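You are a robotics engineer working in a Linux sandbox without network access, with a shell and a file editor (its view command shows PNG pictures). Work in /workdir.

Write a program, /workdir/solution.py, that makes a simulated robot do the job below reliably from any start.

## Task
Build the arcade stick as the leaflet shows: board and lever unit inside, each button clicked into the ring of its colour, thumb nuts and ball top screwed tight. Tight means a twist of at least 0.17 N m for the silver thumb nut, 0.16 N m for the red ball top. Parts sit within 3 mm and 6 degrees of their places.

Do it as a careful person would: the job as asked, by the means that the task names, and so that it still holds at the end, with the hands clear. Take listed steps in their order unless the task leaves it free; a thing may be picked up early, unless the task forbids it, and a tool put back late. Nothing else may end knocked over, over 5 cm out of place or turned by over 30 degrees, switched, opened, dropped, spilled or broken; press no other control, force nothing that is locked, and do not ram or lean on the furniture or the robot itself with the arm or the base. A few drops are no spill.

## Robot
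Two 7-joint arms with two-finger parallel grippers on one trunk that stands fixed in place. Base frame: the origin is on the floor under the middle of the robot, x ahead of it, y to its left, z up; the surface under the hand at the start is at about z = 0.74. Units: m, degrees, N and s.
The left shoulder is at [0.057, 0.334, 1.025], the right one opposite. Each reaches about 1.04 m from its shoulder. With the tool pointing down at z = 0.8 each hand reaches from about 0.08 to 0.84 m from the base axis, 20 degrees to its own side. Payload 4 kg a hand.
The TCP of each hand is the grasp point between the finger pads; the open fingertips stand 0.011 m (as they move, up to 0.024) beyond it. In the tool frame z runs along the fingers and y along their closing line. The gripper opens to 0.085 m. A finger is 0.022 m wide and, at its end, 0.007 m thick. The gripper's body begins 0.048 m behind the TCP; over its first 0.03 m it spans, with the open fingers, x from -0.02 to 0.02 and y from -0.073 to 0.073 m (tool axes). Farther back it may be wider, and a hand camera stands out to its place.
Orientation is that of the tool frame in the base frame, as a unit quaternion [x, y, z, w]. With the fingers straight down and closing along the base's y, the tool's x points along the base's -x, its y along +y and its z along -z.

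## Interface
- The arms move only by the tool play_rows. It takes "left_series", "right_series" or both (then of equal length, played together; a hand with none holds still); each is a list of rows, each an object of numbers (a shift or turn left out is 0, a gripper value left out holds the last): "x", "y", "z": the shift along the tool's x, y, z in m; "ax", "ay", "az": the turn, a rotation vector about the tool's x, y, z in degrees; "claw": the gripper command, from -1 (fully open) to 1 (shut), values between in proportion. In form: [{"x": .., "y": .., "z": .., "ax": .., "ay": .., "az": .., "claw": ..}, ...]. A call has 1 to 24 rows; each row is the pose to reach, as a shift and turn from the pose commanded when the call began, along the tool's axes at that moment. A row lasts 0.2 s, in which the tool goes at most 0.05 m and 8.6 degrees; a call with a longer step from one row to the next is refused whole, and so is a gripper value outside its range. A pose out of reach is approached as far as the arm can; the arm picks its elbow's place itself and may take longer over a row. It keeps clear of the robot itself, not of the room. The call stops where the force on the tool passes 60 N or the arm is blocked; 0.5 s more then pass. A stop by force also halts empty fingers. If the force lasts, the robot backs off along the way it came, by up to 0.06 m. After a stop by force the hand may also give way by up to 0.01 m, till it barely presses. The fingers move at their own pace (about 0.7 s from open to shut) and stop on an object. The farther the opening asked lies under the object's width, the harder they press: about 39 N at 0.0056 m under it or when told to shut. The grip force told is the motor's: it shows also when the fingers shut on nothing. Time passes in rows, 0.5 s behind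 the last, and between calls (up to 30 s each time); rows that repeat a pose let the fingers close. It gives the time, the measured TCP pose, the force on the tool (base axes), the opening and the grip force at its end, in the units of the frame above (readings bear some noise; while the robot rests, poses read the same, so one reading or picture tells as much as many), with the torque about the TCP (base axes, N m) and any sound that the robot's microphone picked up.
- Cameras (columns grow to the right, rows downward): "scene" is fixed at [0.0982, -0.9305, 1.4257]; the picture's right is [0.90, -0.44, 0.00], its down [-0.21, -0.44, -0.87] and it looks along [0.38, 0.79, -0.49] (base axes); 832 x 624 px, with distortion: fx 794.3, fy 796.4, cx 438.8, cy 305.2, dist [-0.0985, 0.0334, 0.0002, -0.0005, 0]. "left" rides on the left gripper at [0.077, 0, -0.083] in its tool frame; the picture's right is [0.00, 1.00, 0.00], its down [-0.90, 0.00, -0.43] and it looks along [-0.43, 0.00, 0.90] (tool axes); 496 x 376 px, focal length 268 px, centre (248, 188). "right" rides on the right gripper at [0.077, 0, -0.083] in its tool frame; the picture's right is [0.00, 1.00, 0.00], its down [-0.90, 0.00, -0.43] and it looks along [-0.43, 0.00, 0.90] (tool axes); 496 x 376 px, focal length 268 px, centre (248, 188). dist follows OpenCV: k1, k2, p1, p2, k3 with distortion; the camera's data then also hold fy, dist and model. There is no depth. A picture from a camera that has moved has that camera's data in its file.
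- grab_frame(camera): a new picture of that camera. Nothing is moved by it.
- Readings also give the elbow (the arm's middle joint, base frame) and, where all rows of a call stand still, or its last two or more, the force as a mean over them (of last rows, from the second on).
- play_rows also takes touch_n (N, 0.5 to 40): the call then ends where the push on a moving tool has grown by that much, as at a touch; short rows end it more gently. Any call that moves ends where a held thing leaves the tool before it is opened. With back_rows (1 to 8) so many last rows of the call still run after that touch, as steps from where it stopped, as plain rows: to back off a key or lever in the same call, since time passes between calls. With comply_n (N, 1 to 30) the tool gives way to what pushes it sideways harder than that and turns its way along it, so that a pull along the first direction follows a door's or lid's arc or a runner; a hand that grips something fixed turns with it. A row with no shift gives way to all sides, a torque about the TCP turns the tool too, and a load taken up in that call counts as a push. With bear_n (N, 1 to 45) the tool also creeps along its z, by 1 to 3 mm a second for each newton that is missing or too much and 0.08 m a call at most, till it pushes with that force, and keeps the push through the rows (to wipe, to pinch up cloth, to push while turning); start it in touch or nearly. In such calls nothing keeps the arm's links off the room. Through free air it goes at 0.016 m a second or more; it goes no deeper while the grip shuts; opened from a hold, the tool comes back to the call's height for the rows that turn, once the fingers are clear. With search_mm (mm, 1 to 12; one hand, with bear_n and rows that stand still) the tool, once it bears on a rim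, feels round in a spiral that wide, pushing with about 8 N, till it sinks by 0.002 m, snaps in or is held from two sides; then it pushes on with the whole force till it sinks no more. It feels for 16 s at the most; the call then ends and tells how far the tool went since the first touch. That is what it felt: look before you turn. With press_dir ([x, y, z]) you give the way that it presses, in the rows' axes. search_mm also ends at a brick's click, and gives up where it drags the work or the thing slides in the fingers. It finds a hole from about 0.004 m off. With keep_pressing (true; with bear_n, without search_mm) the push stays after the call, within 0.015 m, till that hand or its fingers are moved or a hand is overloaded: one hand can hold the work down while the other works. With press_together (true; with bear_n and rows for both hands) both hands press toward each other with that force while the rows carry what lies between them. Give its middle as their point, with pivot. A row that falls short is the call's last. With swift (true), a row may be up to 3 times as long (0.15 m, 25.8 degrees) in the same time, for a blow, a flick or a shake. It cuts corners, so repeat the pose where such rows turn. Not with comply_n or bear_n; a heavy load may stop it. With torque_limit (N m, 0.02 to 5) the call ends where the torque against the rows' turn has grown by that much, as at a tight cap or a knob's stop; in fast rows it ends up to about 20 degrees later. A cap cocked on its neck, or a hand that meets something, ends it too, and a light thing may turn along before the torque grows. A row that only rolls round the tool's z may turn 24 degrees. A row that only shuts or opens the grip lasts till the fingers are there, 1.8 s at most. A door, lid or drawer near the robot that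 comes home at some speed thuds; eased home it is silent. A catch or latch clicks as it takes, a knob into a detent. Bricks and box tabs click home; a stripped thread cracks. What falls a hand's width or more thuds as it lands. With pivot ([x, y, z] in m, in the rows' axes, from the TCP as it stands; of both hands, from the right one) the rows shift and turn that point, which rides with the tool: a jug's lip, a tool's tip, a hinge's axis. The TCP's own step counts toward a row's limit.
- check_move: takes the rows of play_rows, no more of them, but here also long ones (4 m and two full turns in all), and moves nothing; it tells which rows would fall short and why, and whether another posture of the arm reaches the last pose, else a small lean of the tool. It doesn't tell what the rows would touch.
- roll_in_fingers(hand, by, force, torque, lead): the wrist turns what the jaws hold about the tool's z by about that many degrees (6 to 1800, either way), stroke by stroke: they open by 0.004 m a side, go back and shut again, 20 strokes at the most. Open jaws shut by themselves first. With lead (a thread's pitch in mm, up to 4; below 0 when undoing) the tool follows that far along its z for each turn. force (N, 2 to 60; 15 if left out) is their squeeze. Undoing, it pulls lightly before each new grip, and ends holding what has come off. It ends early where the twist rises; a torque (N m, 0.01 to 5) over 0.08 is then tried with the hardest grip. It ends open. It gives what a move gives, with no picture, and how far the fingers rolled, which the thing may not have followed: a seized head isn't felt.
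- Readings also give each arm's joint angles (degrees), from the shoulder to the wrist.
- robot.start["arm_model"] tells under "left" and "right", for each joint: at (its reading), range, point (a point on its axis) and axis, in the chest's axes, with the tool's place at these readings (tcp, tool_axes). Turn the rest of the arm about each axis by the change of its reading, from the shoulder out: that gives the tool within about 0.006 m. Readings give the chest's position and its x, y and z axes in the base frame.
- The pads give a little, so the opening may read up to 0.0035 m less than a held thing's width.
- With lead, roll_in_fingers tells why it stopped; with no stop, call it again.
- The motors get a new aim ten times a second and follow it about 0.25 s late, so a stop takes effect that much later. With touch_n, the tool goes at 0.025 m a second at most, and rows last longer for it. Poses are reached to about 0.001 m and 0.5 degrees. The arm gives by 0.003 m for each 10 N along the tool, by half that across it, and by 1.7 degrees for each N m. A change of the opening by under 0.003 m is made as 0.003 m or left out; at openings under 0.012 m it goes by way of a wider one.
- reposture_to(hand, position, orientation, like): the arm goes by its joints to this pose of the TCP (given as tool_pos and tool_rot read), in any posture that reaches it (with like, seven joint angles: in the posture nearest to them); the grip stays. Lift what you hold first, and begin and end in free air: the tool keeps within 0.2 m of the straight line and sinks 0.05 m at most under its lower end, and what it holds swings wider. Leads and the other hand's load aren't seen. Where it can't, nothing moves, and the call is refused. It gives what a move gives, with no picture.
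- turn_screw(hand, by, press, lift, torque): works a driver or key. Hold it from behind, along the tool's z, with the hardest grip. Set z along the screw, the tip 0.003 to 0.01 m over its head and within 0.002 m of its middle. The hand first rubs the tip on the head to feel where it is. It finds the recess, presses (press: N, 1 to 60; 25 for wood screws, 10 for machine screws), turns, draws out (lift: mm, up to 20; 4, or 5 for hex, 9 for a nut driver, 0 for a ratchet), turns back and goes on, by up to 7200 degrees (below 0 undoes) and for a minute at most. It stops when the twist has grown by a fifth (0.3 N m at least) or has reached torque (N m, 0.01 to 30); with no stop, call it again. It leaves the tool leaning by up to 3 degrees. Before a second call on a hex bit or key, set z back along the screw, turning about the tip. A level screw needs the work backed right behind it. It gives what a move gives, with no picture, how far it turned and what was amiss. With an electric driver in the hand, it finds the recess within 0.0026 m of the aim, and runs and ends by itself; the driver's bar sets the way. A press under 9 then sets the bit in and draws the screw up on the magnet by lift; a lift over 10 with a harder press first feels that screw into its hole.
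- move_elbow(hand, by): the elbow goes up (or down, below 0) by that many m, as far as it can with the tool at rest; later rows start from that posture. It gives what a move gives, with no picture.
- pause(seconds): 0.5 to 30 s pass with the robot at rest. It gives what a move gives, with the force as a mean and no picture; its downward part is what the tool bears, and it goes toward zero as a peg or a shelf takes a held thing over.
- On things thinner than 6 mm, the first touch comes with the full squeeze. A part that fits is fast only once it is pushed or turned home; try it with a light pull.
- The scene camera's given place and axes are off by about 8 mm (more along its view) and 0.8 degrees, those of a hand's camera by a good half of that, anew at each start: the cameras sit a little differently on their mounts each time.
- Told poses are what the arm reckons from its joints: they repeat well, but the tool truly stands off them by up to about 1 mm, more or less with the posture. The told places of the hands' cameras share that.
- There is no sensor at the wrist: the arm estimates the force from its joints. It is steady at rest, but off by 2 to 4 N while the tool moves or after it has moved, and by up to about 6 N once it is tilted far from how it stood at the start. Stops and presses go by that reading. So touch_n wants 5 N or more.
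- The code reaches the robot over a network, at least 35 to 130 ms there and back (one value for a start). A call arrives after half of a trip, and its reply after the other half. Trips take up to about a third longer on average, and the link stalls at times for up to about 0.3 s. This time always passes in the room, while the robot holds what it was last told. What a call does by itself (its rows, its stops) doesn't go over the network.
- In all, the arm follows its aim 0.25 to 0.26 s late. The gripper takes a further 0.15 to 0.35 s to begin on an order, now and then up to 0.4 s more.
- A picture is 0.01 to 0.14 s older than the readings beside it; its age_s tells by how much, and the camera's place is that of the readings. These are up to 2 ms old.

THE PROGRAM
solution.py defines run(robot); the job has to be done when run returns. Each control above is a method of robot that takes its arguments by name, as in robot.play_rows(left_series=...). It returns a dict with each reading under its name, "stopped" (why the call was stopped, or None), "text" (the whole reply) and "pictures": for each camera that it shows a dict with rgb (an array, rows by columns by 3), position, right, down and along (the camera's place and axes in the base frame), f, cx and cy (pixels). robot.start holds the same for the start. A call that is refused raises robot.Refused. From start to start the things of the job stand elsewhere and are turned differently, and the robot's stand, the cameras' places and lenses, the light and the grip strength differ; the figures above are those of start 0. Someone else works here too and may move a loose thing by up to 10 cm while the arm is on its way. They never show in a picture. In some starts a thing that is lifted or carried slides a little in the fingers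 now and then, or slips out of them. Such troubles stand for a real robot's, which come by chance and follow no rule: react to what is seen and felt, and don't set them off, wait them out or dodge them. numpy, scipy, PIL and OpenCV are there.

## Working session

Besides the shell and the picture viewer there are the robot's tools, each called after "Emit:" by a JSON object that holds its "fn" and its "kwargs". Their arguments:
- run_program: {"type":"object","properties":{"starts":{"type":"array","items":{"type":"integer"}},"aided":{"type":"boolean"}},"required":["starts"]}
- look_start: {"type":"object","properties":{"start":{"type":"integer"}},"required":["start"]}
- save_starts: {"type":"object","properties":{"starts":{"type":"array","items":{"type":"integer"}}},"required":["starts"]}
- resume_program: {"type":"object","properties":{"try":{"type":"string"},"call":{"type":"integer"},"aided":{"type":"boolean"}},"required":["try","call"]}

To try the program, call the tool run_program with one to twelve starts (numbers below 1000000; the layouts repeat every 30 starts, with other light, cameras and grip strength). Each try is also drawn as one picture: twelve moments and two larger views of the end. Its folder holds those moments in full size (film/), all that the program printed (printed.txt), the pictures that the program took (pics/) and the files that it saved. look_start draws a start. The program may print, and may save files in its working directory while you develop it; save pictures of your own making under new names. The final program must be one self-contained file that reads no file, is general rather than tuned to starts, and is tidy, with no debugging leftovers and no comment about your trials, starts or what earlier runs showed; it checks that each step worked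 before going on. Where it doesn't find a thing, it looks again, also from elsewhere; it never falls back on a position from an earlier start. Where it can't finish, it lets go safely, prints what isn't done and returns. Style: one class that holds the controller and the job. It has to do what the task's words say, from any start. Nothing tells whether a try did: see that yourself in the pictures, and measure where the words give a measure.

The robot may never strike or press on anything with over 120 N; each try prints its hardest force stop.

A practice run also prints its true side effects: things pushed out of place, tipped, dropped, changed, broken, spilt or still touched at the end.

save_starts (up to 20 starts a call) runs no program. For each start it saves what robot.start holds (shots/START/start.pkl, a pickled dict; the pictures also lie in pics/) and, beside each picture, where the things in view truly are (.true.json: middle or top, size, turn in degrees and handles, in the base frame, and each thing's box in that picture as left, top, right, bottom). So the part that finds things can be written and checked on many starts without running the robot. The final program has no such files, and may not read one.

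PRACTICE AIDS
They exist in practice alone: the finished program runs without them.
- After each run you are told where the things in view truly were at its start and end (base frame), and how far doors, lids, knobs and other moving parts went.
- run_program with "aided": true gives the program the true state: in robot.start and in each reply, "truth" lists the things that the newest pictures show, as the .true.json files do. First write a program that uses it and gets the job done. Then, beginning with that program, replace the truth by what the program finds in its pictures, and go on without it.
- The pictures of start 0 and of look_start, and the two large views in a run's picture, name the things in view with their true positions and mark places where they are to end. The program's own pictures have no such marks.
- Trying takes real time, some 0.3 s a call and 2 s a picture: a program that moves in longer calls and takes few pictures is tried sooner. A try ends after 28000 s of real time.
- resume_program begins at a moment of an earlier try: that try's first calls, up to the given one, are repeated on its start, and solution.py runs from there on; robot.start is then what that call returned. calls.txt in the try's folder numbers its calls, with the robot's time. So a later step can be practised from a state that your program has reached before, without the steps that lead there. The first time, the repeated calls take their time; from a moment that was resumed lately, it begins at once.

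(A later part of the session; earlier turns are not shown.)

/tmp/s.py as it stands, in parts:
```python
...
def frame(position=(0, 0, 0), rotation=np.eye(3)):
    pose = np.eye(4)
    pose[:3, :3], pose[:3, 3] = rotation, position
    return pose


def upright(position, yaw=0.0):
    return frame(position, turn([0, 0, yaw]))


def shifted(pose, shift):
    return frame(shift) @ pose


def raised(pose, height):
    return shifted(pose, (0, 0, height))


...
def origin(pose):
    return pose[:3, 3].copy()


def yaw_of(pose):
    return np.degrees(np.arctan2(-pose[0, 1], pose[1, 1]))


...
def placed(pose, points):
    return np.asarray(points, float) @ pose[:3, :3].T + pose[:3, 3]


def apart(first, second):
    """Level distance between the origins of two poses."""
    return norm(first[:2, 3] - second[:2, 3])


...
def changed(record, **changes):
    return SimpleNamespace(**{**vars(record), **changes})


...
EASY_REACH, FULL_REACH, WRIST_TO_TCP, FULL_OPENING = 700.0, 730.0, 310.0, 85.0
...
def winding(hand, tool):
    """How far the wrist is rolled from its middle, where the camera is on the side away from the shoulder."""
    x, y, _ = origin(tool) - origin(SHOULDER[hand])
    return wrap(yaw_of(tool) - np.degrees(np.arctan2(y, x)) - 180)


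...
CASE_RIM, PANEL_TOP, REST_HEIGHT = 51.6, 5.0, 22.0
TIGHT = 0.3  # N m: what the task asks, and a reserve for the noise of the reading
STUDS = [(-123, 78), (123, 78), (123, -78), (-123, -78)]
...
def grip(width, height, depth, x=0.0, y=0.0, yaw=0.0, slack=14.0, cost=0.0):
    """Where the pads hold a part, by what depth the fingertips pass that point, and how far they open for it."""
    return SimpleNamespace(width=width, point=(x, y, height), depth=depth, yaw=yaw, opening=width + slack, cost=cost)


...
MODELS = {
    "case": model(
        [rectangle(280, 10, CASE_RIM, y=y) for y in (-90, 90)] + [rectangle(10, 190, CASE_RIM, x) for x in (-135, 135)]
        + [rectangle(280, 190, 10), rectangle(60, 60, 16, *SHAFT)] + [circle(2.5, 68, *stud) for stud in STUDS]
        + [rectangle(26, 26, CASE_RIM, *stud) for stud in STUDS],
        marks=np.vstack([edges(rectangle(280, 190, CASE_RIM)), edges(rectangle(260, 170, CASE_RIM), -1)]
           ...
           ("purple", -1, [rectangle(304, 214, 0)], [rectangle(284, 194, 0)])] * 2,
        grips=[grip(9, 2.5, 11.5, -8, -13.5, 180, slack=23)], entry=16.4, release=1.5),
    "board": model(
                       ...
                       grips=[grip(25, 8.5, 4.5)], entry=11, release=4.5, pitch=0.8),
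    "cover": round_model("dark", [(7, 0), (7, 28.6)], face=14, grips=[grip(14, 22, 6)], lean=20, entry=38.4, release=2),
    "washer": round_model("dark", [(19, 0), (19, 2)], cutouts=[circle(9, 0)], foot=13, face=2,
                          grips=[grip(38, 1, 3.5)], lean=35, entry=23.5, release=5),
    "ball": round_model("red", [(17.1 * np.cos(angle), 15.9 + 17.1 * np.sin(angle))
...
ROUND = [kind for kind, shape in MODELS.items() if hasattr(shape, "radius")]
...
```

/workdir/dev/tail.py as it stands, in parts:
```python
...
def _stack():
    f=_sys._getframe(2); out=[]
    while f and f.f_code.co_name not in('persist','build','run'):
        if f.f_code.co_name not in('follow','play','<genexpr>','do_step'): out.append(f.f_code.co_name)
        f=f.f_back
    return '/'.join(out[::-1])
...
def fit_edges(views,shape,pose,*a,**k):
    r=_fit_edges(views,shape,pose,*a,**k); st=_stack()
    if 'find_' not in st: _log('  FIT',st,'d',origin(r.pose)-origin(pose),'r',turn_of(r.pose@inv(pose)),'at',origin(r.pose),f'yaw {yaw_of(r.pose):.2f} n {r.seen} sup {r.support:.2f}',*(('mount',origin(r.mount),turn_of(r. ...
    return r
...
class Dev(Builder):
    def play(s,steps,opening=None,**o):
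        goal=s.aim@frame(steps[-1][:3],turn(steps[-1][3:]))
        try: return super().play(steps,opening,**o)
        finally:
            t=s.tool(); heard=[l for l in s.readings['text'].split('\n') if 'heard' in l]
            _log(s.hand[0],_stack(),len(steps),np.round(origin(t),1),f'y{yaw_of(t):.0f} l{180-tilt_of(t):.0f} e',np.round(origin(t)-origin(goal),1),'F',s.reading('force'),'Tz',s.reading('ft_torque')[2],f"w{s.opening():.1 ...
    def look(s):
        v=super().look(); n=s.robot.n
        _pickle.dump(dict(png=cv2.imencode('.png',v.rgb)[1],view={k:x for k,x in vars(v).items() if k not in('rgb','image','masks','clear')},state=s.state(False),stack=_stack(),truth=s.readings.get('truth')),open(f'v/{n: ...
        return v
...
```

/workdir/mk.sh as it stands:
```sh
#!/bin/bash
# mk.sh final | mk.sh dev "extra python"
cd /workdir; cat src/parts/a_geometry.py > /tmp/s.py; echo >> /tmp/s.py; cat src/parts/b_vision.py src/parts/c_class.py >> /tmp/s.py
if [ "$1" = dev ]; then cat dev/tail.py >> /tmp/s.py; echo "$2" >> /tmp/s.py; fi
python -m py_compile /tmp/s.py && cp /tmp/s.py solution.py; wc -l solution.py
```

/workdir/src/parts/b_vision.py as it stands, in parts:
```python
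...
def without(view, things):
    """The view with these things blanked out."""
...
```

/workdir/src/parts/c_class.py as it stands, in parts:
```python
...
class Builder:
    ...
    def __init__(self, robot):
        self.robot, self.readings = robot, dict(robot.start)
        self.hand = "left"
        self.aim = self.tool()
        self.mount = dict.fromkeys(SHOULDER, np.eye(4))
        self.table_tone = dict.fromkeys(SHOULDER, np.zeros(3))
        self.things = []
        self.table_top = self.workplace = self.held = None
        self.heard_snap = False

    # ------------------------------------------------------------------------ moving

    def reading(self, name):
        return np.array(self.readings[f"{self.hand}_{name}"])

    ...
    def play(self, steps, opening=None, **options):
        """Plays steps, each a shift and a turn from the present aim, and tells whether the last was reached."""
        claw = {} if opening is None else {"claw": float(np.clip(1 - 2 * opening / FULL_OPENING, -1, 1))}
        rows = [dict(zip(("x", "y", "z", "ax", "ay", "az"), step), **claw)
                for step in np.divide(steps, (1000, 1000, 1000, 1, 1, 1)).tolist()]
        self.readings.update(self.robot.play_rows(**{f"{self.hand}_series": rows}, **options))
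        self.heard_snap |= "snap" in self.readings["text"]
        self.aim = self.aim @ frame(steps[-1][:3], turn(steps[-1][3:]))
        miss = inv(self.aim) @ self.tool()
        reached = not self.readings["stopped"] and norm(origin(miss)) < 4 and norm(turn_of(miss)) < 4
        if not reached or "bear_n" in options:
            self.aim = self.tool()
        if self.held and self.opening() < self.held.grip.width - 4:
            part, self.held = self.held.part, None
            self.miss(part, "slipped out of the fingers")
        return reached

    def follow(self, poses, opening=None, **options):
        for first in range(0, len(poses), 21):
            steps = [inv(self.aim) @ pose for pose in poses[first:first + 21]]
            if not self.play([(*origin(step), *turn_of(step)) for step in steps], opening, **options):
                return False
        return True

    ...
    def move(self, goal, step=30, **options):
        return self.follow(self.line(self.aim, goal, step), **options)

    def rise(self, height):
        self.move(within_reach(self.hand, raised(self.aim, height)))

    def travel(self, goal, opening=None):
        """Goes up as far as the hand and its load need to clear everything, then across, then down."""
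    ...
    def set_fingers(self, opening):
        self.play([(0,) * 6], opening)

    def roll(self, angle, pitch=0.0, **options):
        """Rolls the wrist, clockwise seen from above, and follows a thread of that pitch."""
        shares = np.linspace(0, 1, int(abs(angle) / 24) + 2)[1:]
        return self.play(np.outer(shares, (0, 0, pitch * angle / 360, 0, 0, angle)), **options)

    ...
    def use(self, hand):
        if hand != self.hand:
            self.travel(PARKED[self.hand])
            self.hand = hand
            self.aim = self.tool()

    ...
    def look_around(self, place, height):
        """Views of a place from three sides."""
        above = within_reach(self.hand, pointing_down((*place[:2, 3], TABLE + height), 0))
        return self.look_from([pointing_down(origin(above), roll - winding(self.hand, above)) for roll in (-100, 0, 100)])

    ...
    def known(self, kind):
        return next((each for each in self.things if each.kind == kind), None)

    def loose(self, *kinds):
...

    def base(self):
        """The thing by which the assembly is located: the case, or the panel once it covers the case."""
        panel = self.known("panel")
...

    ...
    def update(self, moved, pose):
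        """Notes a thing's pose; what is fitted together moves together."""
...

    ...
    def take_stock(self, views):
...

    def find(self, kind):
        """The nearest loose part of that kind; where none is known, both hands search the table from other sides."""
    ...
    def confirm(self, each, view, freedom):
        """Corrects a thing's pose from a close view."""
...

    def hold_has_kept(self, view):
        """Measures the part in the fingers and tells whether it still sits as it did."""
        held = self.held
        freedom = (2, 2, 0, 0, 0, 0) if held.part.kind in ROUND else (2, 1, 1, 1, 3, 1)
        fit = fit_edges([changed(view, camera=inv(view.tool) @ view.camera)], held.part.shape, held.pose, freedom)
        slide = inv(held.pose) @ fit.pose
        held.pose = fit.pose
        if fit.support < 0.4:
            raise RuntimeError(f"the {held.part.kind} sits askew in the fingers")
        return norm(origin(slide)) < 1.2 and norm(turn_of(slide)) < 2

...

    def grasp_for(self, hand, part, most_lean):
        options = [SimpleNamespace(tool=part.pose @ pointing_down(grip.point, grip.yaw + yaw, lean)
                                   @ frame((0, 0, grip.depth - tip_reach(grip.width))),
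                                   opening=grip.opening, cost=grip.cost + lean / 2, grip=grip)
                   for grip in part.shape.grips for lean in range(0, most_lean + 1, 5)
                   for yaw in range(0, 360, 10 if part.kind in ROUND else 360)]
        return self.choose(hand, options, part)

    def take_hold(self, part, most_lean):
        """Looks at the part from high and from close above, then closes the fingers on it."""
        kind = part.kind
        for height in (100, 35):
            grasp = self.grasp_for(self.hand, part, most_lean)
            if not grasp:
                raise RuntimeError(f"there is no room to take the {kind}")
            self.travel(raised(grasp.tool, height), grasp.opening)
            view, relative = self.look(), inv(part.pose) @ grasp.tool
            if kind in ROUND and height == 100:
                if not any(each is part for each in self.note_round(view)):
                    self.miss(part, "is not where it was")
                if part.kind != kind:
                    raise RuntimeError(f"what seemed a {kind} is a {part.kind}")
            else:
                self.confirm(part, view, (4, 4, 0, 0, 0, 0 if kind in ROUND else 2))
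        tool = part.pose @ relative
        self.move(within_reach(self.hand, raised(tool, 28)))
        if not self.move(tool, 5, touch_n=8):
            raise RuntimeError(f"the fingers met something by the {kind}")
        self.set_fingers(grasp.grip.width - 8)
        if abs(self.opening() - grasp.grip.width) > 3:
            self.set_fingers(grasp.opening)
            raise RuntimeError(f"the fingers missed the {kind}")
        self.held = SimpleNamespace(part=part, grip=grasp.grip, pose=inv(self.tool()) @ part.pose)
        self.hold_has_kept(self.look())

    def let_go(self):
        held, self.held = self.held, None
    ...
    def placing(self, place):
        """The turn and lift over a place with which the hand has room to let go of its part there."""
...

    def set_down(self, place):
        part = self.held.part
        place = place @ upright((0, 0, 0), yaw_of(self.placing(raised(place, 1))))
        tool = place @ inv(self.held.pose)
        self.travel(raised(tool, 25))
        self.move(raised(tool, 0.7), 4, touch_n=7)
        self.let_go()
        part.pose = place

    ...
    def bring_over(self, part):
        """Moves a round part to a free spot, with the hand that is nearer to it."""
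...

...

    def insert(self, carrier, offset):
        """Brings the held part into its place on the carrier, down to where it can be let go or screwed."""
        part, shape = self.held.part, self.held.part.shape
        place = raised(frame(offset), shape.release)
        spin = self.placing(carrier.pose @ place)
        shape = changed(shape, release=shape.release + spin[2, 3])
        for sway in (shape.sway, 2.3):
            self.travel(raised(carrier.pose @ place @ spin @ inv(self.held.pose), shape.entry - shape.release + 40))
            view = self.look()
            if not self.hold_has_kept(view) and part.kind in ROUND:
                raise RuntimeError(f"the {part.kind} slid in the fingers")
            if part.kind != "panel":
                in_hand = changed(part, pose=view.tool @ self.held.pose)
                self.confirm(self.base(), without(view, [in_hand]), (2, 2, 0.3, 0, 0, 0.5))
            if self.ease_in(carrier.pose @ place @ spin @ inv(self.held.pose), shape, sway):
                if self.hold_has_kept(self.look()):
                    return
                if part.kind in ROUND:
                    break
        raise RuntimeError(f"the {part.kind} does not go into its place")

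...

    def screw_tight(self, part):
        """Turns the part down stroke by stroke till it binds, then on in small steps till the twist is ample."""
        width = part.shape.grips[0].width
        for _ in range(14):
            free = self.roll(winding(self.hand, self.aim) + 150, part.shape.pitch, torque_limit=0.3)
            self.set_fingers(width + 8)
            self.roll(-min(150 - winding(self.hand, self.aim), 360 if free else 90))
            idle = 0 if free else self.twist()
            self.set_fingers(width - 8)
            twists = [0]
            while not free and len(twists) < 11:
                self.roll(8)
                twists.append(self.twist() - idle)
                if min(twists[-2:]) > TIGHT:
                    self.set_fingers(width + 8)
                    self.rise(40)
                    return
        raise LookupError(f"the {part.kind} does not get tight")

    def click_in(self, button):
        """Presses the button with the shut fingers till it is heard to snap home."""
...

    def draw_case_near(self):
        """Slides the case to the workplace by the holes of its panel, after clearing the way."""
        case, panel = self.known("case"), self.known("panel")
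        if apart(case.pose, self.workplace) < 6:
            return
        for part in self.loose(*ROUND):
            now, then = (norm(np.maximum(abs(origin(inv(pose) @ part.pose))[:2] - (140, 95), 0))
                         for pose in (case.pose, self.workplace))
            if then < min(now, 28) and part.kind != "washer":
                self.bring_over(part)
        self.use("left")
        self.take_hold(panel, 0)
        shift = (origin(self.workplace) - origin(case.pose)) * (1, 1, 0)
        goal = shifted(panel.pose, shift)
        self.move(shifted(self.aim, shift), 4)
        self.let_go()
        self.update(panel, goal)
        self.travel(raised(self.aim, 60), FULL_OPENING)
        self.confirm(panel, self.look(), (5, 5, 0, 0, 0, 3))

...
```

View /workdir/v/a.png

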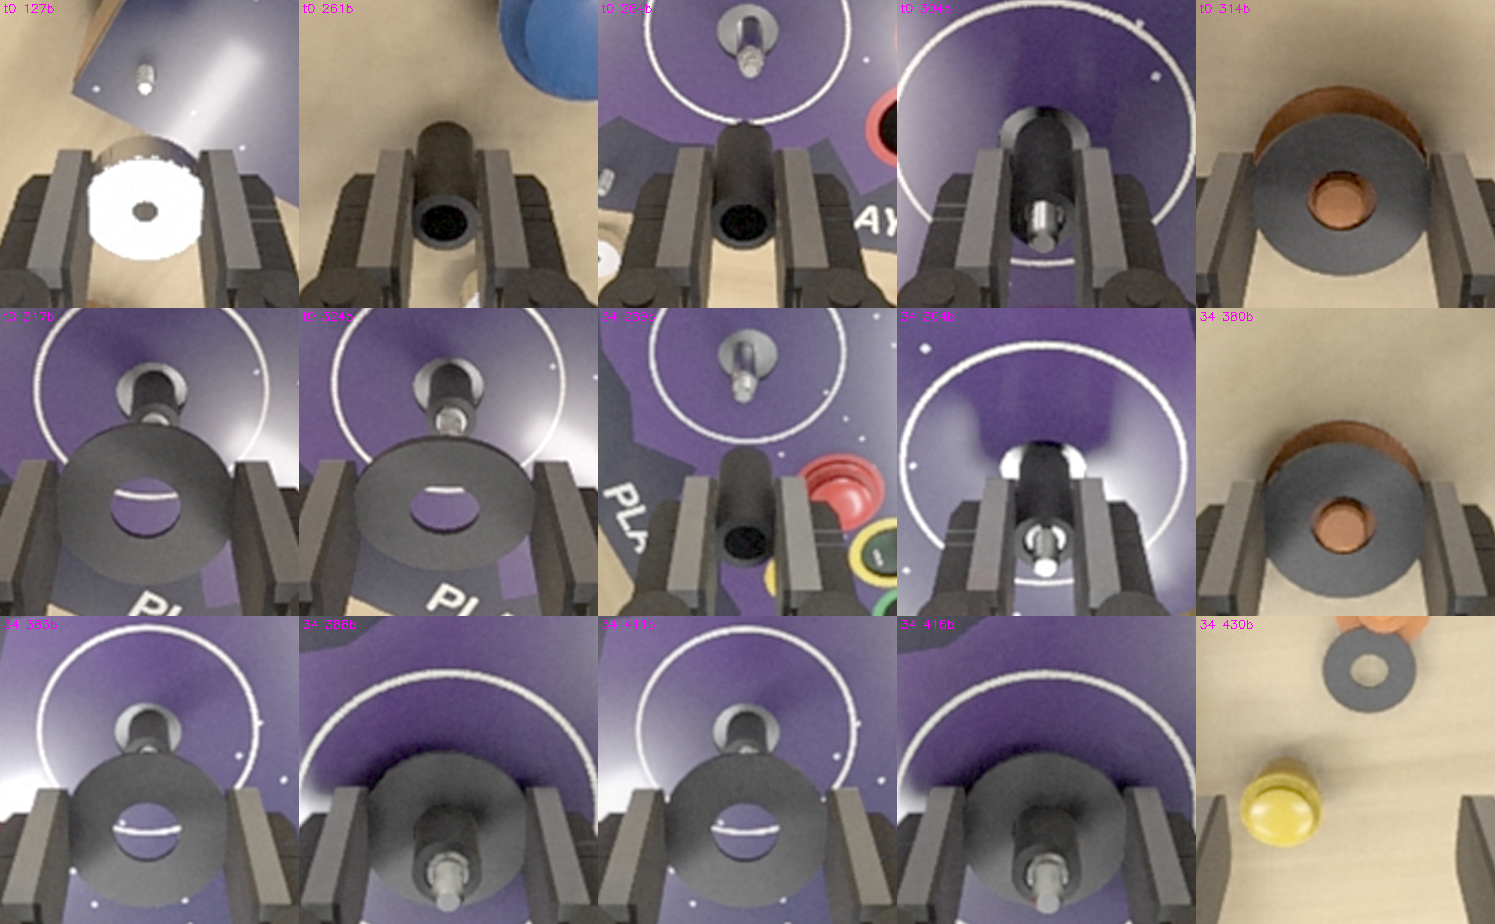

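```bash
cd /workdir && cat > dev/ed.py <<'E'
F={k:f'/workdir/src/parts/{n}.py' for k,n in dict(a='a_geometry',b='b_vision',c='c_class').items()}
def rep(k,old,new):
    s=open(F[k]).read(); assert s.count(old)==1,(s.count(old),old[:80]); open(F[k],'w').write(s.replace(old,new))
def fn(k,name,new):
    "replace a whole def by name"
    import re
    s=open(F[k]).read(); m=re.search(rf'^( *)def {name}\(',s,re.M); ind=m.group(1)
    e=re.compile(rf'\n\n+(?= {{0,{len(ind)}}}\S)').search(s,m.end()); end=e.start() if e else len(s.rstrip())
    open(F[k],'w').write(s[:m.start()]+new.strip('\n')+s[end:] if new.strip() else s[:m.start()]+s[e.end():])
E
python - <<'E'
exec(open('dev/ed.py').read())
rep('a','grips=[grip(9, 2.5, 11.5, -8, -13.5, 180, slack=23)], entry','grips=[grip(9, 2.5, depth, -8, -13.5, 180, 23, cost) for depth, cost in ((11.5, 0), (1, 20))],\n        entry')
rep('a','lean=20, entry=38.4, release=2)','lean=20, entry=27.7, release=2)')
rep('a','lean=35, entry=23.5, release=5)','lean=35, entry=23.5, release=5, sway=2)')
rep('c','norm(origin(miss)) < 4 and','norm(origin(miss)) < 12 and')
fn('c','hold_has_kept','''
    def measure_hold(self):
        """Finds how the part sits in the fingers, and returns the view."""
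        held, view = self.held, self.look()
        freedom = (2, 2, 0, 0, 0, 0) if held.part.kind in ROUND else (2, 1, 1, 1, 3, 1)
        fit = fit_edges([changed(view, camera=inv(view.tool) @ view.camera)], held.part.shape, held.pose, freedom)
        if fit.support < 0.4:
            raise RuntimeError(f"the {held.part.kind} sits askew in the fingers")
        held.pose = fit.pose
        return view

    def check_hold(self):
        """Follows a large part that has slid in the fingers; a round part has to sit as it did. Returns the view."""
        held = self.held
        if held.part.kind not in ROUND:
            return self.measure_hold()
        view = self.look()
        fit = fit_edges([changed(view, camera=inv(view.tool) @ view.camera)], changed(held.part.shape, inside=0),
                        held.pose, (0.2, 0.2, 0, 0, 0, 0), None, (2, 1.5))
        if fit.support < 0.4 or apart(fit.pose, held.pose) > 1:
            raise RuntimeError(f"the {held.part.kind} slid in the fingers")
        return view
''')
rep('c','self.hold_has_kept(self.look())\n\n    def let_go','self.measure_hold()\n\n    def let_go')
rep('c','def grasp_for(self, hand, part, most_lean):','def grasp_for(self, hand, part, most_lean, grips=None):')
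rep('c','for grip in part.shape.grips for lean','for grip in grips or part.shape.grips for lean')
rep('c','def take_hold(self, part, most_lean):','def take_hold(self, part, most_lean, grips=None):')
rep('c','self.grasp_for(self.hand, part, most_lean)','self.grasp_for(self.hand, part, most_lean, grips)')
rep('c','self.set_fingers(grasp.grip.width - 8)','self.set_fingers(0)')
fn('c','uncover','''
    def slide_panel(self, shift, grip):
        """Slides the panel by its holes, and the case along with it once it is on."""
        panel = self.known("panel")
        self.use("left")
        self.take_hold(panel, 0, [grip])
        self.move(shifted(self.aim, shift * (1, 1, 0)), 4)
        self.let_go(shifted(panel.pose, (origin(self.tool() @ self.held.pose) - origin(panel.pose)) * (1, 1, 0)))
        self.travel(raised(self.aim, 60), FULL_OPENING)
        self.confirm(panel, self.look(), (5, 5, 0, 0, 0, 3))

    def uncover(self, part):
        """Slides the panel along its rest, away from a part that it overhangs."""
        rest, panel = self.known("rest").pose, self.find("panel")
        end = np.sign(origin(inv(rest) @ part.pose)[0])
        self.slide_panel(placed(rest, (-55 * end, 0, 0)) - origin(panel.pose), panel.shape.grips[1])
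        self.take_stock(self.look_around(rest @ frame((130 * end, 0, 0)), 150))
''')
fn('c','let_go','''
    def let_go(self, pose):
        held, self.held = self.held, None
        self.update(held.part, pose)
        self.set_fingers(held.grip.opening - 5)
        self.rise(40)
''')
fn('c','set_down','''
    def set_down(self, place):
        place = place @ upright((0, 0, 0), yaw_of(self.placing(raised(place, 1))))
        tool = place @ inv(self.held.pose)
        self.travel(raised(tool, 25))
        self.move(raised(tool, 0.7), 4, touch_n=7)
        self.let_go(place)
''')
fn('c','ease_in','''
    def ease_in(self, tool, depth, sway):
        """Lowers the held part to the tool pose; that depth before it, a spiral feels for the entry."""
        self.move(raised(tool, depth + 15))
        if not self.move(raised(tool, depth - 1), 4, touch_n=8):
            return False
        count = int(18 * sway)
        spiral = [shifted(tool, placed(upright((0, 0, depth - 1 - 1.5 * k / count), 57 * k),
                                       (sway * np.sin(np.pi * k / count), 0, 0))) for k in range(1, count + 1)]
        self.follow(spiral, touch_n=7)
        return self.move(raised(self.aim, tool[2, 3] - self.aim[2, 3]), 3, touch_n=7)
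''')
fn('c','insert','''
    def insert(self, carrier, offset):
        """Brings the held part into its place on the carrier, down to where it can be let go or screwed."""
        held, shape = self.held, self.held.part.shape
        spin = self.placing(carrier.pose @ raised(frame(offset), shape.release))
        place, depth = raised(frame(offset), shape.release) @ spin, shape.entry - shape.release - spin[2, 3]
        for sway in (shape.sway, 2.6):
            self.travel(raised(carrier.pose @ place @ inv(held.pose), depth + 42))
            view = self.check_hold()
            if held.part.kind != "panel":
                view = without(view, [changed(held.part, pose=view.tool @ held.pose)])
                self.confirm(self.base(), view, (2, 2, 0.3, 0, 0, 0.5))
            if self.ease_in(carrier.pose @ place @ inv(held.pose), depth, sway):
                if held.part.kind not in ("cover", "washer"):
                    self.check_hold()
                outline = placed(inv(carrier.pose @ place) @ self.tool() @ held.pose, shape.solids[0] * (1, 1, 0))
                if outline[:, 2].max() < depth - 2:
                    return
        raise RuntimeError(f"the {held.part.kind} does not go into its place")
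''')
rep('c','''            self.held = None
        else:
            self.let_go()
        part.pose = seat
''','''            part.pose, self.held = seat, None
        else:
            self.let_go(seat)
''')
fn('c','screw_tight','''
    def screw_tight(self, part):
        """Turns the part down stroke by stroke till it binds, then on in small steps till the twist is ample."""
        slack, idle = part.shape.grips[0].width + 8, []
        for _ in range(14):
            free = self.roll(winding(self.hand, self.aim) + 155, part.shape.pitch, torque_limit=0.35)
            self.set_fingers(slack)
            self.roll(-min(155 - winding(self.hand, self.aim), 360 if free else 110))
            idle.append(self.reading("ft_torque")[2])
            self.set_fingers(0)
            ample = 0
            for _ in range(0 if free else 12):
                self.roll(8)
                ample += self.reading("ft_torque")[2] - np.mean(idle) > TIGHT
                if ample == 3:
                    self.set_fingers(slack)
                    self.rise(40)
                    return
        raise LookupError(f"the {part.kind} does not get tight")
''')
fn('c','twist','')
fn('c','draw_case_near','''
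    def draw_case_near(self):
        """Slides the case to the workplace, where every stud is in reach, after clearing the way."""
        case = self.known("case")
        way = apart(case.pose, self.workplace)
        if way < 8:
            return
        for part in self.loose(*ROUND):
            now, then = (norm(np.maximum(abs(origin(inv(pose) @ part.pose))[:2] - (140, 95), 0))
                         for pose in (case.pose, self.workplace))
            if then < min(now, 28) and part.kind != "washer":
                self.bring_over(part)
        self.slide_panel((origin(self.workplace) - origin(case.pose)) * (way + 5) / way, MODELS["panel"].grips[0])
''')
rep('a','TIGHT = 0.3 ','TIGHT = 0.27 ')
s=open('dev/tail.py').read()
s=s.replace("*heard,*(['STOP',s.readings['stopped']]","*heard,*([(t['yaw'],t['centre'][2]) for t in s.readings.get('truth') or [] if ('nut' in t['name'] or 'ball' in t['name']) and norm(np.array(t['centre'][:2])*1000-s.tool()[:2,3])<5] if 'screw' in _stack() else []),*(['STOP',s.readings['stopped']]")
open('dev/tail.py','w').write(s)
E
./mk.sh dev "STEPS=[0,1,2,7,9,10,13,17,18,19]"
```

```text
1162 solution.py
```

Emit:
{"fn": "run_program", "kwargs": {"starts": [60,63,74,82,65,70,71,78]}}

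```text
start 60: the program ran to its end; ended at 574 s after 354 calls; force stops 0; side effects: none; picture: runs/022_start60/film.png
truly, at the start (base frame, m): arcade stick case middle [0.663, 0.246, 0.774], turned -95.0 degrees; encoder board middle [0.542, 0.485, 0.745], turned 58.0 degrees; lever unit middle [0.551, 0.667, 0.78], turned -63.0 degrees; top panel middle [0.732, 0.568, 0.764], turned -90.0 degrees; shaft cover middle [0.524, 0.012, 0.754], turned -73.0 degrees; dust washer middle [0.688, -0.016, 0.754], turned -90.0 degrees; silver thumb nut middle [0.501, 0.393, 0.746], turned 180.0 degrees; silver thumb nut middle [0.498, 0.073, 0.746], turned 87.0 degrees; silver thumb nut middle [0.479, 0.027, 0.746], turned -56.0 degrees; silver thumb nut middle [0.679, 0.07, 0.746], turned 117.0 degrees; red arcade button middle [0.532, 0.321, 0.755], turned 169.0 degrees; yellow arcade button middle [0.426, -0.041, 0.755], turned 93.0 degrees; green arcade button middle [0.636, -0.278, 0.755], turned -26.0 degrees; blue arcade button middle [0.538, -0.034, 0.755], turned 177.0 degrees; red arcade button middle [0.501, 0.143, 0.755], turned 158.0 degrees; yellow arcade button middle [0.491, -0.264, 0.755], turned 13.0 degrees
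truly, at the end (base frame, m): arcade stick case middle [0.649, 0.249, 0.774], turned -95.0 degrees; encoder board middle [0.659, 0.2, 0.76], turned -95.0 degrees; top panel middle [0.65, 0.249, 0.794], turned -95.0 degrees; shaft cover middle [0.648, 0.327, 0.806], turned -48.0 degrees; dust washer middle [0.648, 0.327, 0.798], turned -68.0 degrees; silver thumb nut middle [0.501, 0.393, 0.746], turned 180.0 degrees; silver thumb nut middle [0.498, 0.073, 0.746], turned 87.0 degrees; silver thumb nut middle [0.479, 0.027, 0.746], turned -56.0 degrees; red arcade button middle [0.656, 0.257, 0.792], turned 164.0 degrees; yellow arcade button middle [0.426, -0.041, 0.755], turned 93.0 degrees; green arcade button middle [0.636, -0.278, 0.755], turned -26.0 degrees; blue arcade button middle [0.538, -0.034, 0.755], turned 177.0 degrees; red arcade button middle [0.617, 0.261, 0.792], turned 173.0 degrees; yellow arcade button middle [0.667, 0.217, 0.792], turned 15.0 degrees; green arcade button middle [0.665, -0.117, 0.755], turned 12.0 degrees; blue arcade button middle [0.583, -0.151, 0.755], turned 149.0 degrees
[33 65s] Trying again: the board slipped out of the fingers.
[61 113s] Trying again: the board is not down in its seat.
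[351 566s] The arcade stick is built.

start 63: the program ran to its end; ended at 563 s after 358 calls; force stops 0; side effects: none; picture: runs/022_start63/film.png
truly, at the start (base frame, m): arcade stick case middle [0.68, 0.147, 0.774], turned -99.0 degrees; encoder board middle [0.645, 0.35, 0.745], turned 5.0 degrees; lever unit middle [0.615, 0.727, 0.78], turned 26.0 degrees; top panel middle [0.694, 0.474, 0.764], turned -111.0 degrees; shaft cover middle [0.435, -0.091, 0.754], turned 98.0 degrees; dust washer middle [0.714, -0.065, 0.754], turned -106.0 degrees; silver thumb nut middle [0.653, -0.077, 0.746], turned -34.0 degrees; silver thumb nut middle [0.549, 0.259, 0.746], turned -17.0 degrees; silver thumb nut middle [0.426, -0.014, 0.746], turned -105.0 degrees; silver thumb nut middle [0.535, 0.084, 0.746], turned -113.0 degrees; red arcade button middle [0.475, -0.155, 0.755], turned -81.0 degrees; yellow arcade button middle [0.795, -0.182, 0.755], turned -117.0 degrees; green arcade button middle [0.486, 0.16, 0.755], turned -168.0 degrees; blue arcade button middle [0.518, -0.27, 0.755], turned -76.0 degrees; red arcade button middle [0.446, 0.092, 0.755], turned 155.0 degrees; yellow arcade button middle [0.49, -0.054, 0.755], turned 49.0 degrees
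truly, at the end (base frame, m): arcade stick case middle [0.641, 0.163, 0.774], turned -99.0 degrees; encoder board middle [0.648, 0.113, 0.76], turned -99.0 degrees; top panel middle [0.642, 0.163, 0.794], turned -99.0 degrees; shaft cover middle [0.646, 0.241, 0.806], turned 158.0 degrees; dust washer middle [0.647, 0.241, 0.798], turned -77.0 degrees; silver thumb nut middle [0.653, -0.077, 0.746], turned -34.0 degrees; silver thumb nut middle [0.506, 0.295, 0.746], turned -22.0 degrees; silver thumb nut middle [0.426, -0.014, 0.746], turned -105.0 degrees; silver thumb nut middle [0.476, 0.231, 0.746], turned -104.0 degrees; red arcade button middle [0.611, 0.176, 0.792], turned -114.0 degrees; yellow arcade button middle [0.795, -0.182, 0.755], turned -117.0 degrees; green arcade button middle [0.486, 0.16, 0.755], turned -168.0 degrees; blue arcade button middle [0.518, -0.27, 0.755], turned -76.0 degrees; red arcade button middle [0.649, 0.17, 0.792], turned -177.0 degrees; yellow arcade button middle [0.657, 0.129, 0.792], turned 68.0 degrees; green arcade button middle [0.432, -0.212, 0.755], turned 170.0 degrees
[279 401s] Trying again: the washer slid in the fingers.
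[354 554s] The arcade stick is built.

start 74: the program ran to its end; ended at 461 s after 303 calls; force stops 0; side effects: none; picture: runs/022_start74/film.png
truly, at the start (base frame, m): arcade stick case middle [0.629, 0.122, 0.774], turned -93.0 degrees; encoder board middle [0.611, 0.322, 0.745], turned -162.0 degrees; lever unit middle [0.488, 0.565, 0.78], turned -9.0 degrees; top panel middle [0.663, 0.465, 0.764], turned -88.0 degrees; shaft cover middle [0.522, -0.342, 0.754], turned -6.0 degrees; dust washer middle [0.726, -0.08, 0.754], turned -100.0 degrees; silver thumb nut middle [0.461, 0.319, 0.746], turned -61.0 degrees; silver thumb nut middle [0.439, -0.02, 0.746], turned 14.0 degrees; silver thumb nut middle [0.496, 0.384, 0.746], turned -160.0 degrees; silver thumb nut middle [0.48, 0.16, 0.746], turned 165.0 degrees; red arcade button middle [0.428, -0.134, 0.755], turned -100.0 degrees; yellow arcade button middle [0.519, -0.156, 0.755], turned -78.0 degrees; green arcade button middle [0.495, -0.296, 0.755], turned 18.0 degrees; blue arcade button middle [0.614, -0.342, 0.755], turned 45.0 degrees; red arcade button middle [0.454, 0.046, 0.755], turned -25.0 degrees; yellow arcade button middle [0.629, -0.205, 0.755], turned 36.0 degrees
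truly, at the end (base frame, m): arcade stick case middle [0.599, 0.136, 0.774], turned -93.0 degrees; encoder board middle [0.611, 0.087, 0.76], turned -93.0 degrees; lever unit middle [0.596, 0.214, 0.79], turned -93.0 degrees; top panel middle [0.599, 0.136, 0.794], turned -93.0 degrees; shaft cover middle [0.522, -0.342, 0.754], turned -6.0 degrees; silver thumb nut middle [0.461, 0.319, 0.746], turned -61.0 degrees; silver thumb nut middle [0.439, -0.02, 0.746], turned 14.0 degrees; silver thumb nut middle [0.496, 0.384, 0.746], turned -160.0 degrees; silver thumb nut middle [0.449, 0.18, 0.746], turned 167.0 degrees; red arcade button middle [0.428, -0.134, 0.755], turned -100.0 degrees; yellow arcade button middle [0.617, 0.104, 0.792], turned -12.0 degrees; green arcade button middle [0.495, -0.296, 0.755], turned 18.0 degrees; blue arcade button middle [0.614, -0.342, 0.755], turned 45.0 degrees; red arcade button middle [0.606, 0.143, 0.792], turned -7.0 degrees; yellow arcade button middle [0.629, -0.205, 0.755], turned 36.0 degrees; green arcade button middle [0.792, -0.166, 0.755], turned 66.0 degrees
[214 315s] Trying again: the yellow button slid in the fingers.
[301 455s] Stopped: no red button is to be seen. Not done: red button, cover, washer, ball.

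start 82: the program ran to its end; ended at 496 s after 311 calls; force stops 0; side effects: none; picture: runs/022_start82/film.png
truly, at the start (base frame, m): arcade stick case middle [0.676, 0.164, 0.774], turned -88.0 degrees; encoder board middle [0.659, 0.379, 0.745], turned 14.0 degrees; lever unit middle [0.533, 0.638, 0.78], turned -154.0 degrees; top panel middle [0.723, 0.501, 0.764], turned -92.0 degrees; shaft cover middle [0.48, 0.08, 0.754], turned -117.0 degrees; dust washer middle [0.717, -0.03, 0.754], turned -96.0 degrees; silver thumb nut middle [0.514, 0.387, 0.746], turned 128.0 degrees; silver thumb nut middle [0.416, 0.044, 0.746], turned 124.0 degrees; silver thumb nut middle [0.499, 0.151, 0.746], turned 133.0 degrees; silver thumb nut middle [0.485, 0.218, 0.746], turned 99.0 degrees; red arcade button middle [0.413, -0.241, 0.755], turned -7.0 degrees; yellow arcade button middle [0.557, -0.268, 0.755], turned 143.0 degrees; green arcade button middle [0.51, -0.041, 0.755], turned 39.0 degrees; blue arcade button middle [0.43, -0.138, 0.755], turned -148.0 degrees; red arcade button middle [0.563, -0.116, 0.755], turned 122.0 degrees; yellow arcade button middle [0.573, -0.021, 0.755], turned 1.0 degrees
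truly, at the end (base frame, m): arcade stick case middle [0.637, 0.179, 0.774], turned -88.0 degrees; encoder board middle [0.653, 0.132, 0.76], turned -88.0 degrees; top panel middle [0.636, 0.179, 0.794], turned -88.0 degrees; shaft cover middle [0.625, 0.257, 0.806], turned -92.0 degrees; dust washer middle [0.625, 0.256, 0.798], turned -73.0 degrees; silver thumb nut middle [0.514, 0.387, 0.746], turned 128.0 degrees; silver thumb nut middle [0.416, 0.044, 0.746], turned 124.0 degrees; silver thumb nut middle [0.499, 0.151, 0.746], turned 133.0 degrees; silver thumb nut middle [0.485, 0.218, 0.746], turned 99.0 degrees; red arcade button middle [0.603, 0.185, 0.792], turned 73.0 degrees; yellow arcade button middle [0.557, -0.268, 0.755], turned 143.0 degrees; green arcade button middle [0.51, -0.041, 0.755], turned 39.0 degrees; blue arcade button middle [0.43, -0.138, 0.755], turned -148.0 degrees; red arcade button middle [0.642, 0.187, 0.792], turned 153.0 degrees; yellow arcade button middle [0.657, 0.148, 0.792], turned 24.0 degrees; green arcade button middle [0.481, 0.032, 0.755], turned -125.0 degrees
[308 489s] The arcade stick is built.

start 65: the program ran to its end; ended at 549 s after 351 calls; force stops 0; side effects: none; picture: runs/022_start65/film.png
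truly, at the start (base frame, m): arcade stick case middle [0.696, 0.186, 0.774], turned -95.0 degrees; encoder board middle [0.55, 0.423, 0.745], turned 86.0 degrees; lever unit middle [0.514, 0.548, 0.78], turned 174.0 degrees; top panel middle [0.713, 0.529, 0.764], turned -91.0 degrees; shaft cover middle [0.87, -0.095, 0.754], turned -147.0 degrees; dust washer middle [0.804, -0.024, 0.754], turned -117.0 degrees; silver thumb nut middle [0.554, 0.208, 0.746], turned 20.0 degrees; silver thumb nut middle [0.554, 0.259, 0.746], turned -83.0 degrees; silver thumb nut middle [0.527, 0.319, 0.746], turned -113.0 degrees; silver thumb nut middle [0.475, 0.276, 0.746], turned -148.0 degrees; red arcade button middle [0.466, -0.136, 0.755], turned -94.0 degrees; yellow arcade button middle [0.505, -0.029, 0.755], turned -93.0 degrees; green arcade button middle [0.492, -0.262, 0.755], turned 57.0 degrees; blue arcade button middle [0.697, -0.153, 0.755], turned 2.0 degrees; red arcade button middle [0.707, -0.039, 0.755], turned -162.0 degrees; yellow arcade button middle [0.531, -0.118, 0.755], turned 151.0 degrees
truly, at the end (base frame, m): arcade stick case middle [0.658, 0.2, 0.774], turned -95.0 degrees; encoder board middle [0.669, 0.151, 0.76], turned -95.0 degrees; top panel middle [0.658, 0.2, 0.794], turned -95.0 degrees; shaft cover middle [0.657, 0.278, 0.806], turned -42.0 degrees; dust washer middle [0.657, 0.278, 0.798], turned -87.0 degrees; silver thumb nut middle [0.505, 0.211, 0.746], turned 23.0 degrees; silver thumb nut middle [0.52, 0.385, 0.746], turned -74.0 degrees; silver thumb nut middle [0.527, 0.319, 0.746], turned -113.0 degrees; silver thumb nut middle [0.475, 0.276, 0.746], turned -148.0 degrees; red arcade button middle [0.665, 0.208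, 0.792], turned -60.0 degrees; yellow arcade button middle [0.505, -0.029, 0.755], turned -93.0 degrees; green arcade button middle [0.492, -0.262, 0.755], turned 57.0 degrees; blue arcade button middle [0.697, -0.153, 0.755], turned 2.0 degrees; red arcade button middle [0.626, 0.211, 0.792], turned -147.0 degrees; yellow arcade button middle [0.676, 0.168, 0.792], turned -175.0 degrees; green arcade button middle [0.599, -0.291, 0.755], turned -91.0 degrees
[348 542s] The arcade stick is built.

start 70: the program ran to its end; ended at 494 s after 323 calls; force stops 0; side effects: none; picture: runs/022_start70/film.png
truly, at the start (base frame, m): arcade stick case middle [0.675, 0.201, 0.774], turned -98.0 degrees; encoder board middle [0.583, 0.501, 0.745], turned 157.0 degrees; lever unit middle [0.584, 0.681, 0.78], turned -173.0 degrees; top panel middle [0.751, 0.511, 0.764], turned -103.0 degrees; shaft cover middle [0.606, 0.014, 0.754], turned 96.0 degrees; dust washer middle [0.725, -0.024, 0.754], turned -70.0 degrees; silver thumb nut middle [0.552, 0.274, 0.746], turned -117.0 degrees; silver thumb nut middle [0.538, 0.408, 0.746], turned 99.0 degrees; silver thumb nut middle [0.503, 0.341, 0.746], turned 3.0 degrees; silver thumb nut middle [0.81, 0.159, 0.746], turned 141.0 degrees; red arcade button middle [0.65, -0.003, 0.755], turned 165.0 degrees; yellow arcade button middle [0.488, 0.005, 0.755], turned 67.0 degrees; green arcade button middle [0.685, -0.18, 0.755], turned -52.0 degrees; blue arcade button middle [0.782, -0.113, 0.755], turned 107.0 degrees; red arcade button middle [0.481, -0.124, 0.755], turned -60.0 degrees; yellow arcade button middle [0.577, -0.055, 0.755], turned 142.0 degrees
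truly, at the end (base frame, m): arcade stick case middle [0.64, 0.212, 0.774], turned -98.0 degrees; top panel middle [0.641, 0.212, 0.794], turned -98.0 degrees; shaft cover middle [0.643, 0.29, 0.806], turned 113.0 degrees; dust washer middle [0.643, 0.29, 0.798], turned -47.0 degrees; silver thumb nut middle [0.54, 0.504, 0.746], turned -94.0 degrees; silver thumb nut middle [0.538, 0.408, 0.746], turned 99.0 degrees; silver thumb nut middle [0.503, 0.341, 0.746], turned 3.0 degrees; silver thumb nut middle [0.81, 0.159, 0.746], turned 141.0 degrees; red arcade button middle [0.609, 0.225, 0.792], turned 176.0 degrees; yellow arcade button middle [0.488, 0.005, 0.755], turned 67.0 degrees; green arcade button middle [0.685, -0.18, 0.755], turned -52.0 degrees; blue arcade button middle [0.782, -0.113, 0.755], turned 107.0 degrees; red arcade button middle [0.648, 0.219, 0.792], turned -28.0 degrees; yellow arcade button middle [0.656, 0.179, 0.792], turned 160.0 degrees; green arcade button middle [0.838, -0.174, 0.755], turned 19.0 degrees; blue arcade button middle [0.522, -0.32, 0.755], turned 76.0 degrees
[319 485s] The arcade stick is built.

start 71: the program ran to its end; ended at 400 s after 258 calls; force stops 0; side effects: none; picture: runs/022_start71/film.png
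truly, at the start (base frame, m): arcade stick case middle [0.614, 0.283, 0.774], turned -86.0 degrees; encoder board middle [0.443, 0.481, 0.745], turned 35.0 degrees; lever unit middle [0.397, 0.751, 0.78], turned 19.0 degrees; top panel middle [0.611, 0.667, 0.764], turned -82.0 degrees; shaft cover middle [0.504, -0.167, 0.754], turned 150.0 degrees; dust washer middle [0.653, 0.09, 0.754], turned -97.0 degrees; silver thumb nut middle [0.41, 0.249, 0.746], turned -120.0 degrees; silver thumb nut middle [0.564, 0.469, 0.746], turned -141.0 degrees; silver thumb nut middle [0.573, 0.095, 0.746], turned 164.0 degrees; silver thumb nut middle [0.693, 0.019, 0.746], turned -3.0 degrees; red arcade button middle [0.42, 0.018, 0.755], turned 137.0 degrees; yellow arcade button middle [0.664, -0.151, 0.755], turned -24.0 degrees; green arcade button middle [0.477, -0.088, 0.755], turned 58.0 degrees; blue arcade button middle [0.507, 0.085, 0.755], turned -48.0 degrees; red arcade button middle [0.616, -0.027, 0.755], turned -70.0 degrees; yellow arcade button middle [0.485, -0.227, 0.755], turned 127.0 degrees
truly, at the end (base frame, m): arcade stick case middle [0.614, 0.283, 0.774], turned -86.0 degrees; top panel middle [0.615, 0.282, 0.794], turned -86.0 degrees; shaft cover middle [0.6, 0.36, 0.806], turned -177.0 degrees; dust washer middle [0.601, 0.36, 0.798], turned -66.0 degrees; silver thumb nut middle [0.41, 0.249, 0.746], turned -120.0 degrees; silver thumb nut middle [0.564, 0.469, 0.746], turned -141.0 degrees; silver thumb nut middle [0.693, 0.019, 0.746], turned -3.0 degrees; red arcade button middle [0.62, 0.291, 0.792], turned 175.0 degrees; yellow arcade button middle [0.637, 0.253, 0.792], turned -19.0 degrees; green arcade button middle [0.477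, -0.088, 0.755], turned 58.0 degrees; blue arcade button middle [0.507, 0.085, 0.755], turned -48.0 degrees; red arcade button middle [0.581, 0.288, 0.792], turned -36.0 degrees; yellow arcade button middle [0.485, -0.227, 0.755], turned 127.0 degrees; green arcade button middle [0.761, -0.017, 0.755], turned -22.0 degrees; blue arcade button middle [0.55, -0.103, 0.755], turned 24.0 degrees; small white button middle [0.541, -0.015, 0.755], turned 104.0 degrees
[254 392s] The arcade stick is built.

start 78: the program ran to its end; ended at 430 s after 267 calls; force stops 0; side effects: none; picture: runs/022_start78/film.png
truly, at the start (base frame, m): arcade stick case middle [0.569, 0.323, 0.774], turned -88.0 degrees; encoder board middle [0.411, 0.652, 0.745], turned 175.0 degrees; lever unit middle [0.383, 0.746, 0.78], turned -157.0 degrees; top panel middle [0.588, 0.63, 0.764], turned -88.0 degrees; shaft cover middle [0.431, -0.135, 0.754], turned 48.0 degrees; dust washer middle [0.713, 0.123, 0.754], turned -64.0 degrees; silver thumb nut middle [0.385, 0.406, 0.746], turned 63.0 degrees; silver thumb nut middle [0.411, 0.488, 0.746], turned 129.0 degrees; silver thumb nut middle [0.571, 0.107, 0.746], turned -148.0 degrees; silver thumb nut middle [0.459, 0.057, 0.746], turned 31.0 degrees; red arcade button middle [0.423, 0.211, 0.755], turned -12.0 degrees; yellow arcade button middle [0.694, -0.013, 0.755], turned 99.0 degrees; green arcade button middle [0.637, -0.021, 0.755], turned 100.0 degrees; blue arcade button middle [0.518, -0.103, 0.755], turned -161.0 degrees; red arcade button middle [0.436, 0.149, 0.755], turned -102.0 degrees; yellow arcade button middle [0.679, -0.09, 0.755], turned -87.0 degrees
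truly, at the end (base frame, m): arcade stick case middle [0.569, 0.323, 0.774], turned -88.0 degrees; top panel middle [0.569, 0.322, 0.794], turned -88.0 degrees; shaft cover middle [0.559, 0.4, 0.806], turned 162.0 degrees; dust washer middle [0.559, 0.4, 0.798], turned -43.0 degrees; silver thumb nut middle [0.385, 0.406, 0.746], turned 63.0 degrees; silver thumb nut middle [0.411, 0.488, 0.746], turned 129.0 degrees; silver thumb nut middle [0.459, 0.057, 0.746], turned 31.0 degrees; red arcade button middle [0.575, 0.331, 0.792], turned 12.0 degrees; yellow arcade button middle [0.694, -0.013, 0.755], turned 99.0 degrees; green arcade button middle [0.637, -0.021, 0.755], turned 100.0 degrees; blue arcade button middle [0.518, -0.103, 0.755], turned -161.0 degrees; red arcade button middle [0.536, 0.329, 0.792], turned -40.0 degrees; yellow arcade button middle [0.59, 0.292, 0.792], turned -95.0 degrees; green arcade button middle [0.395, 0.084, 0.755], turned 169.0 degrees; blue arcade button middle [0.537, 0.023, 0.755], turned -97.0 degrees; small white button middle [0.637, 0.332, 0.792], turned 110.0 degrees
[263 421s] The arcade stick is built.
```

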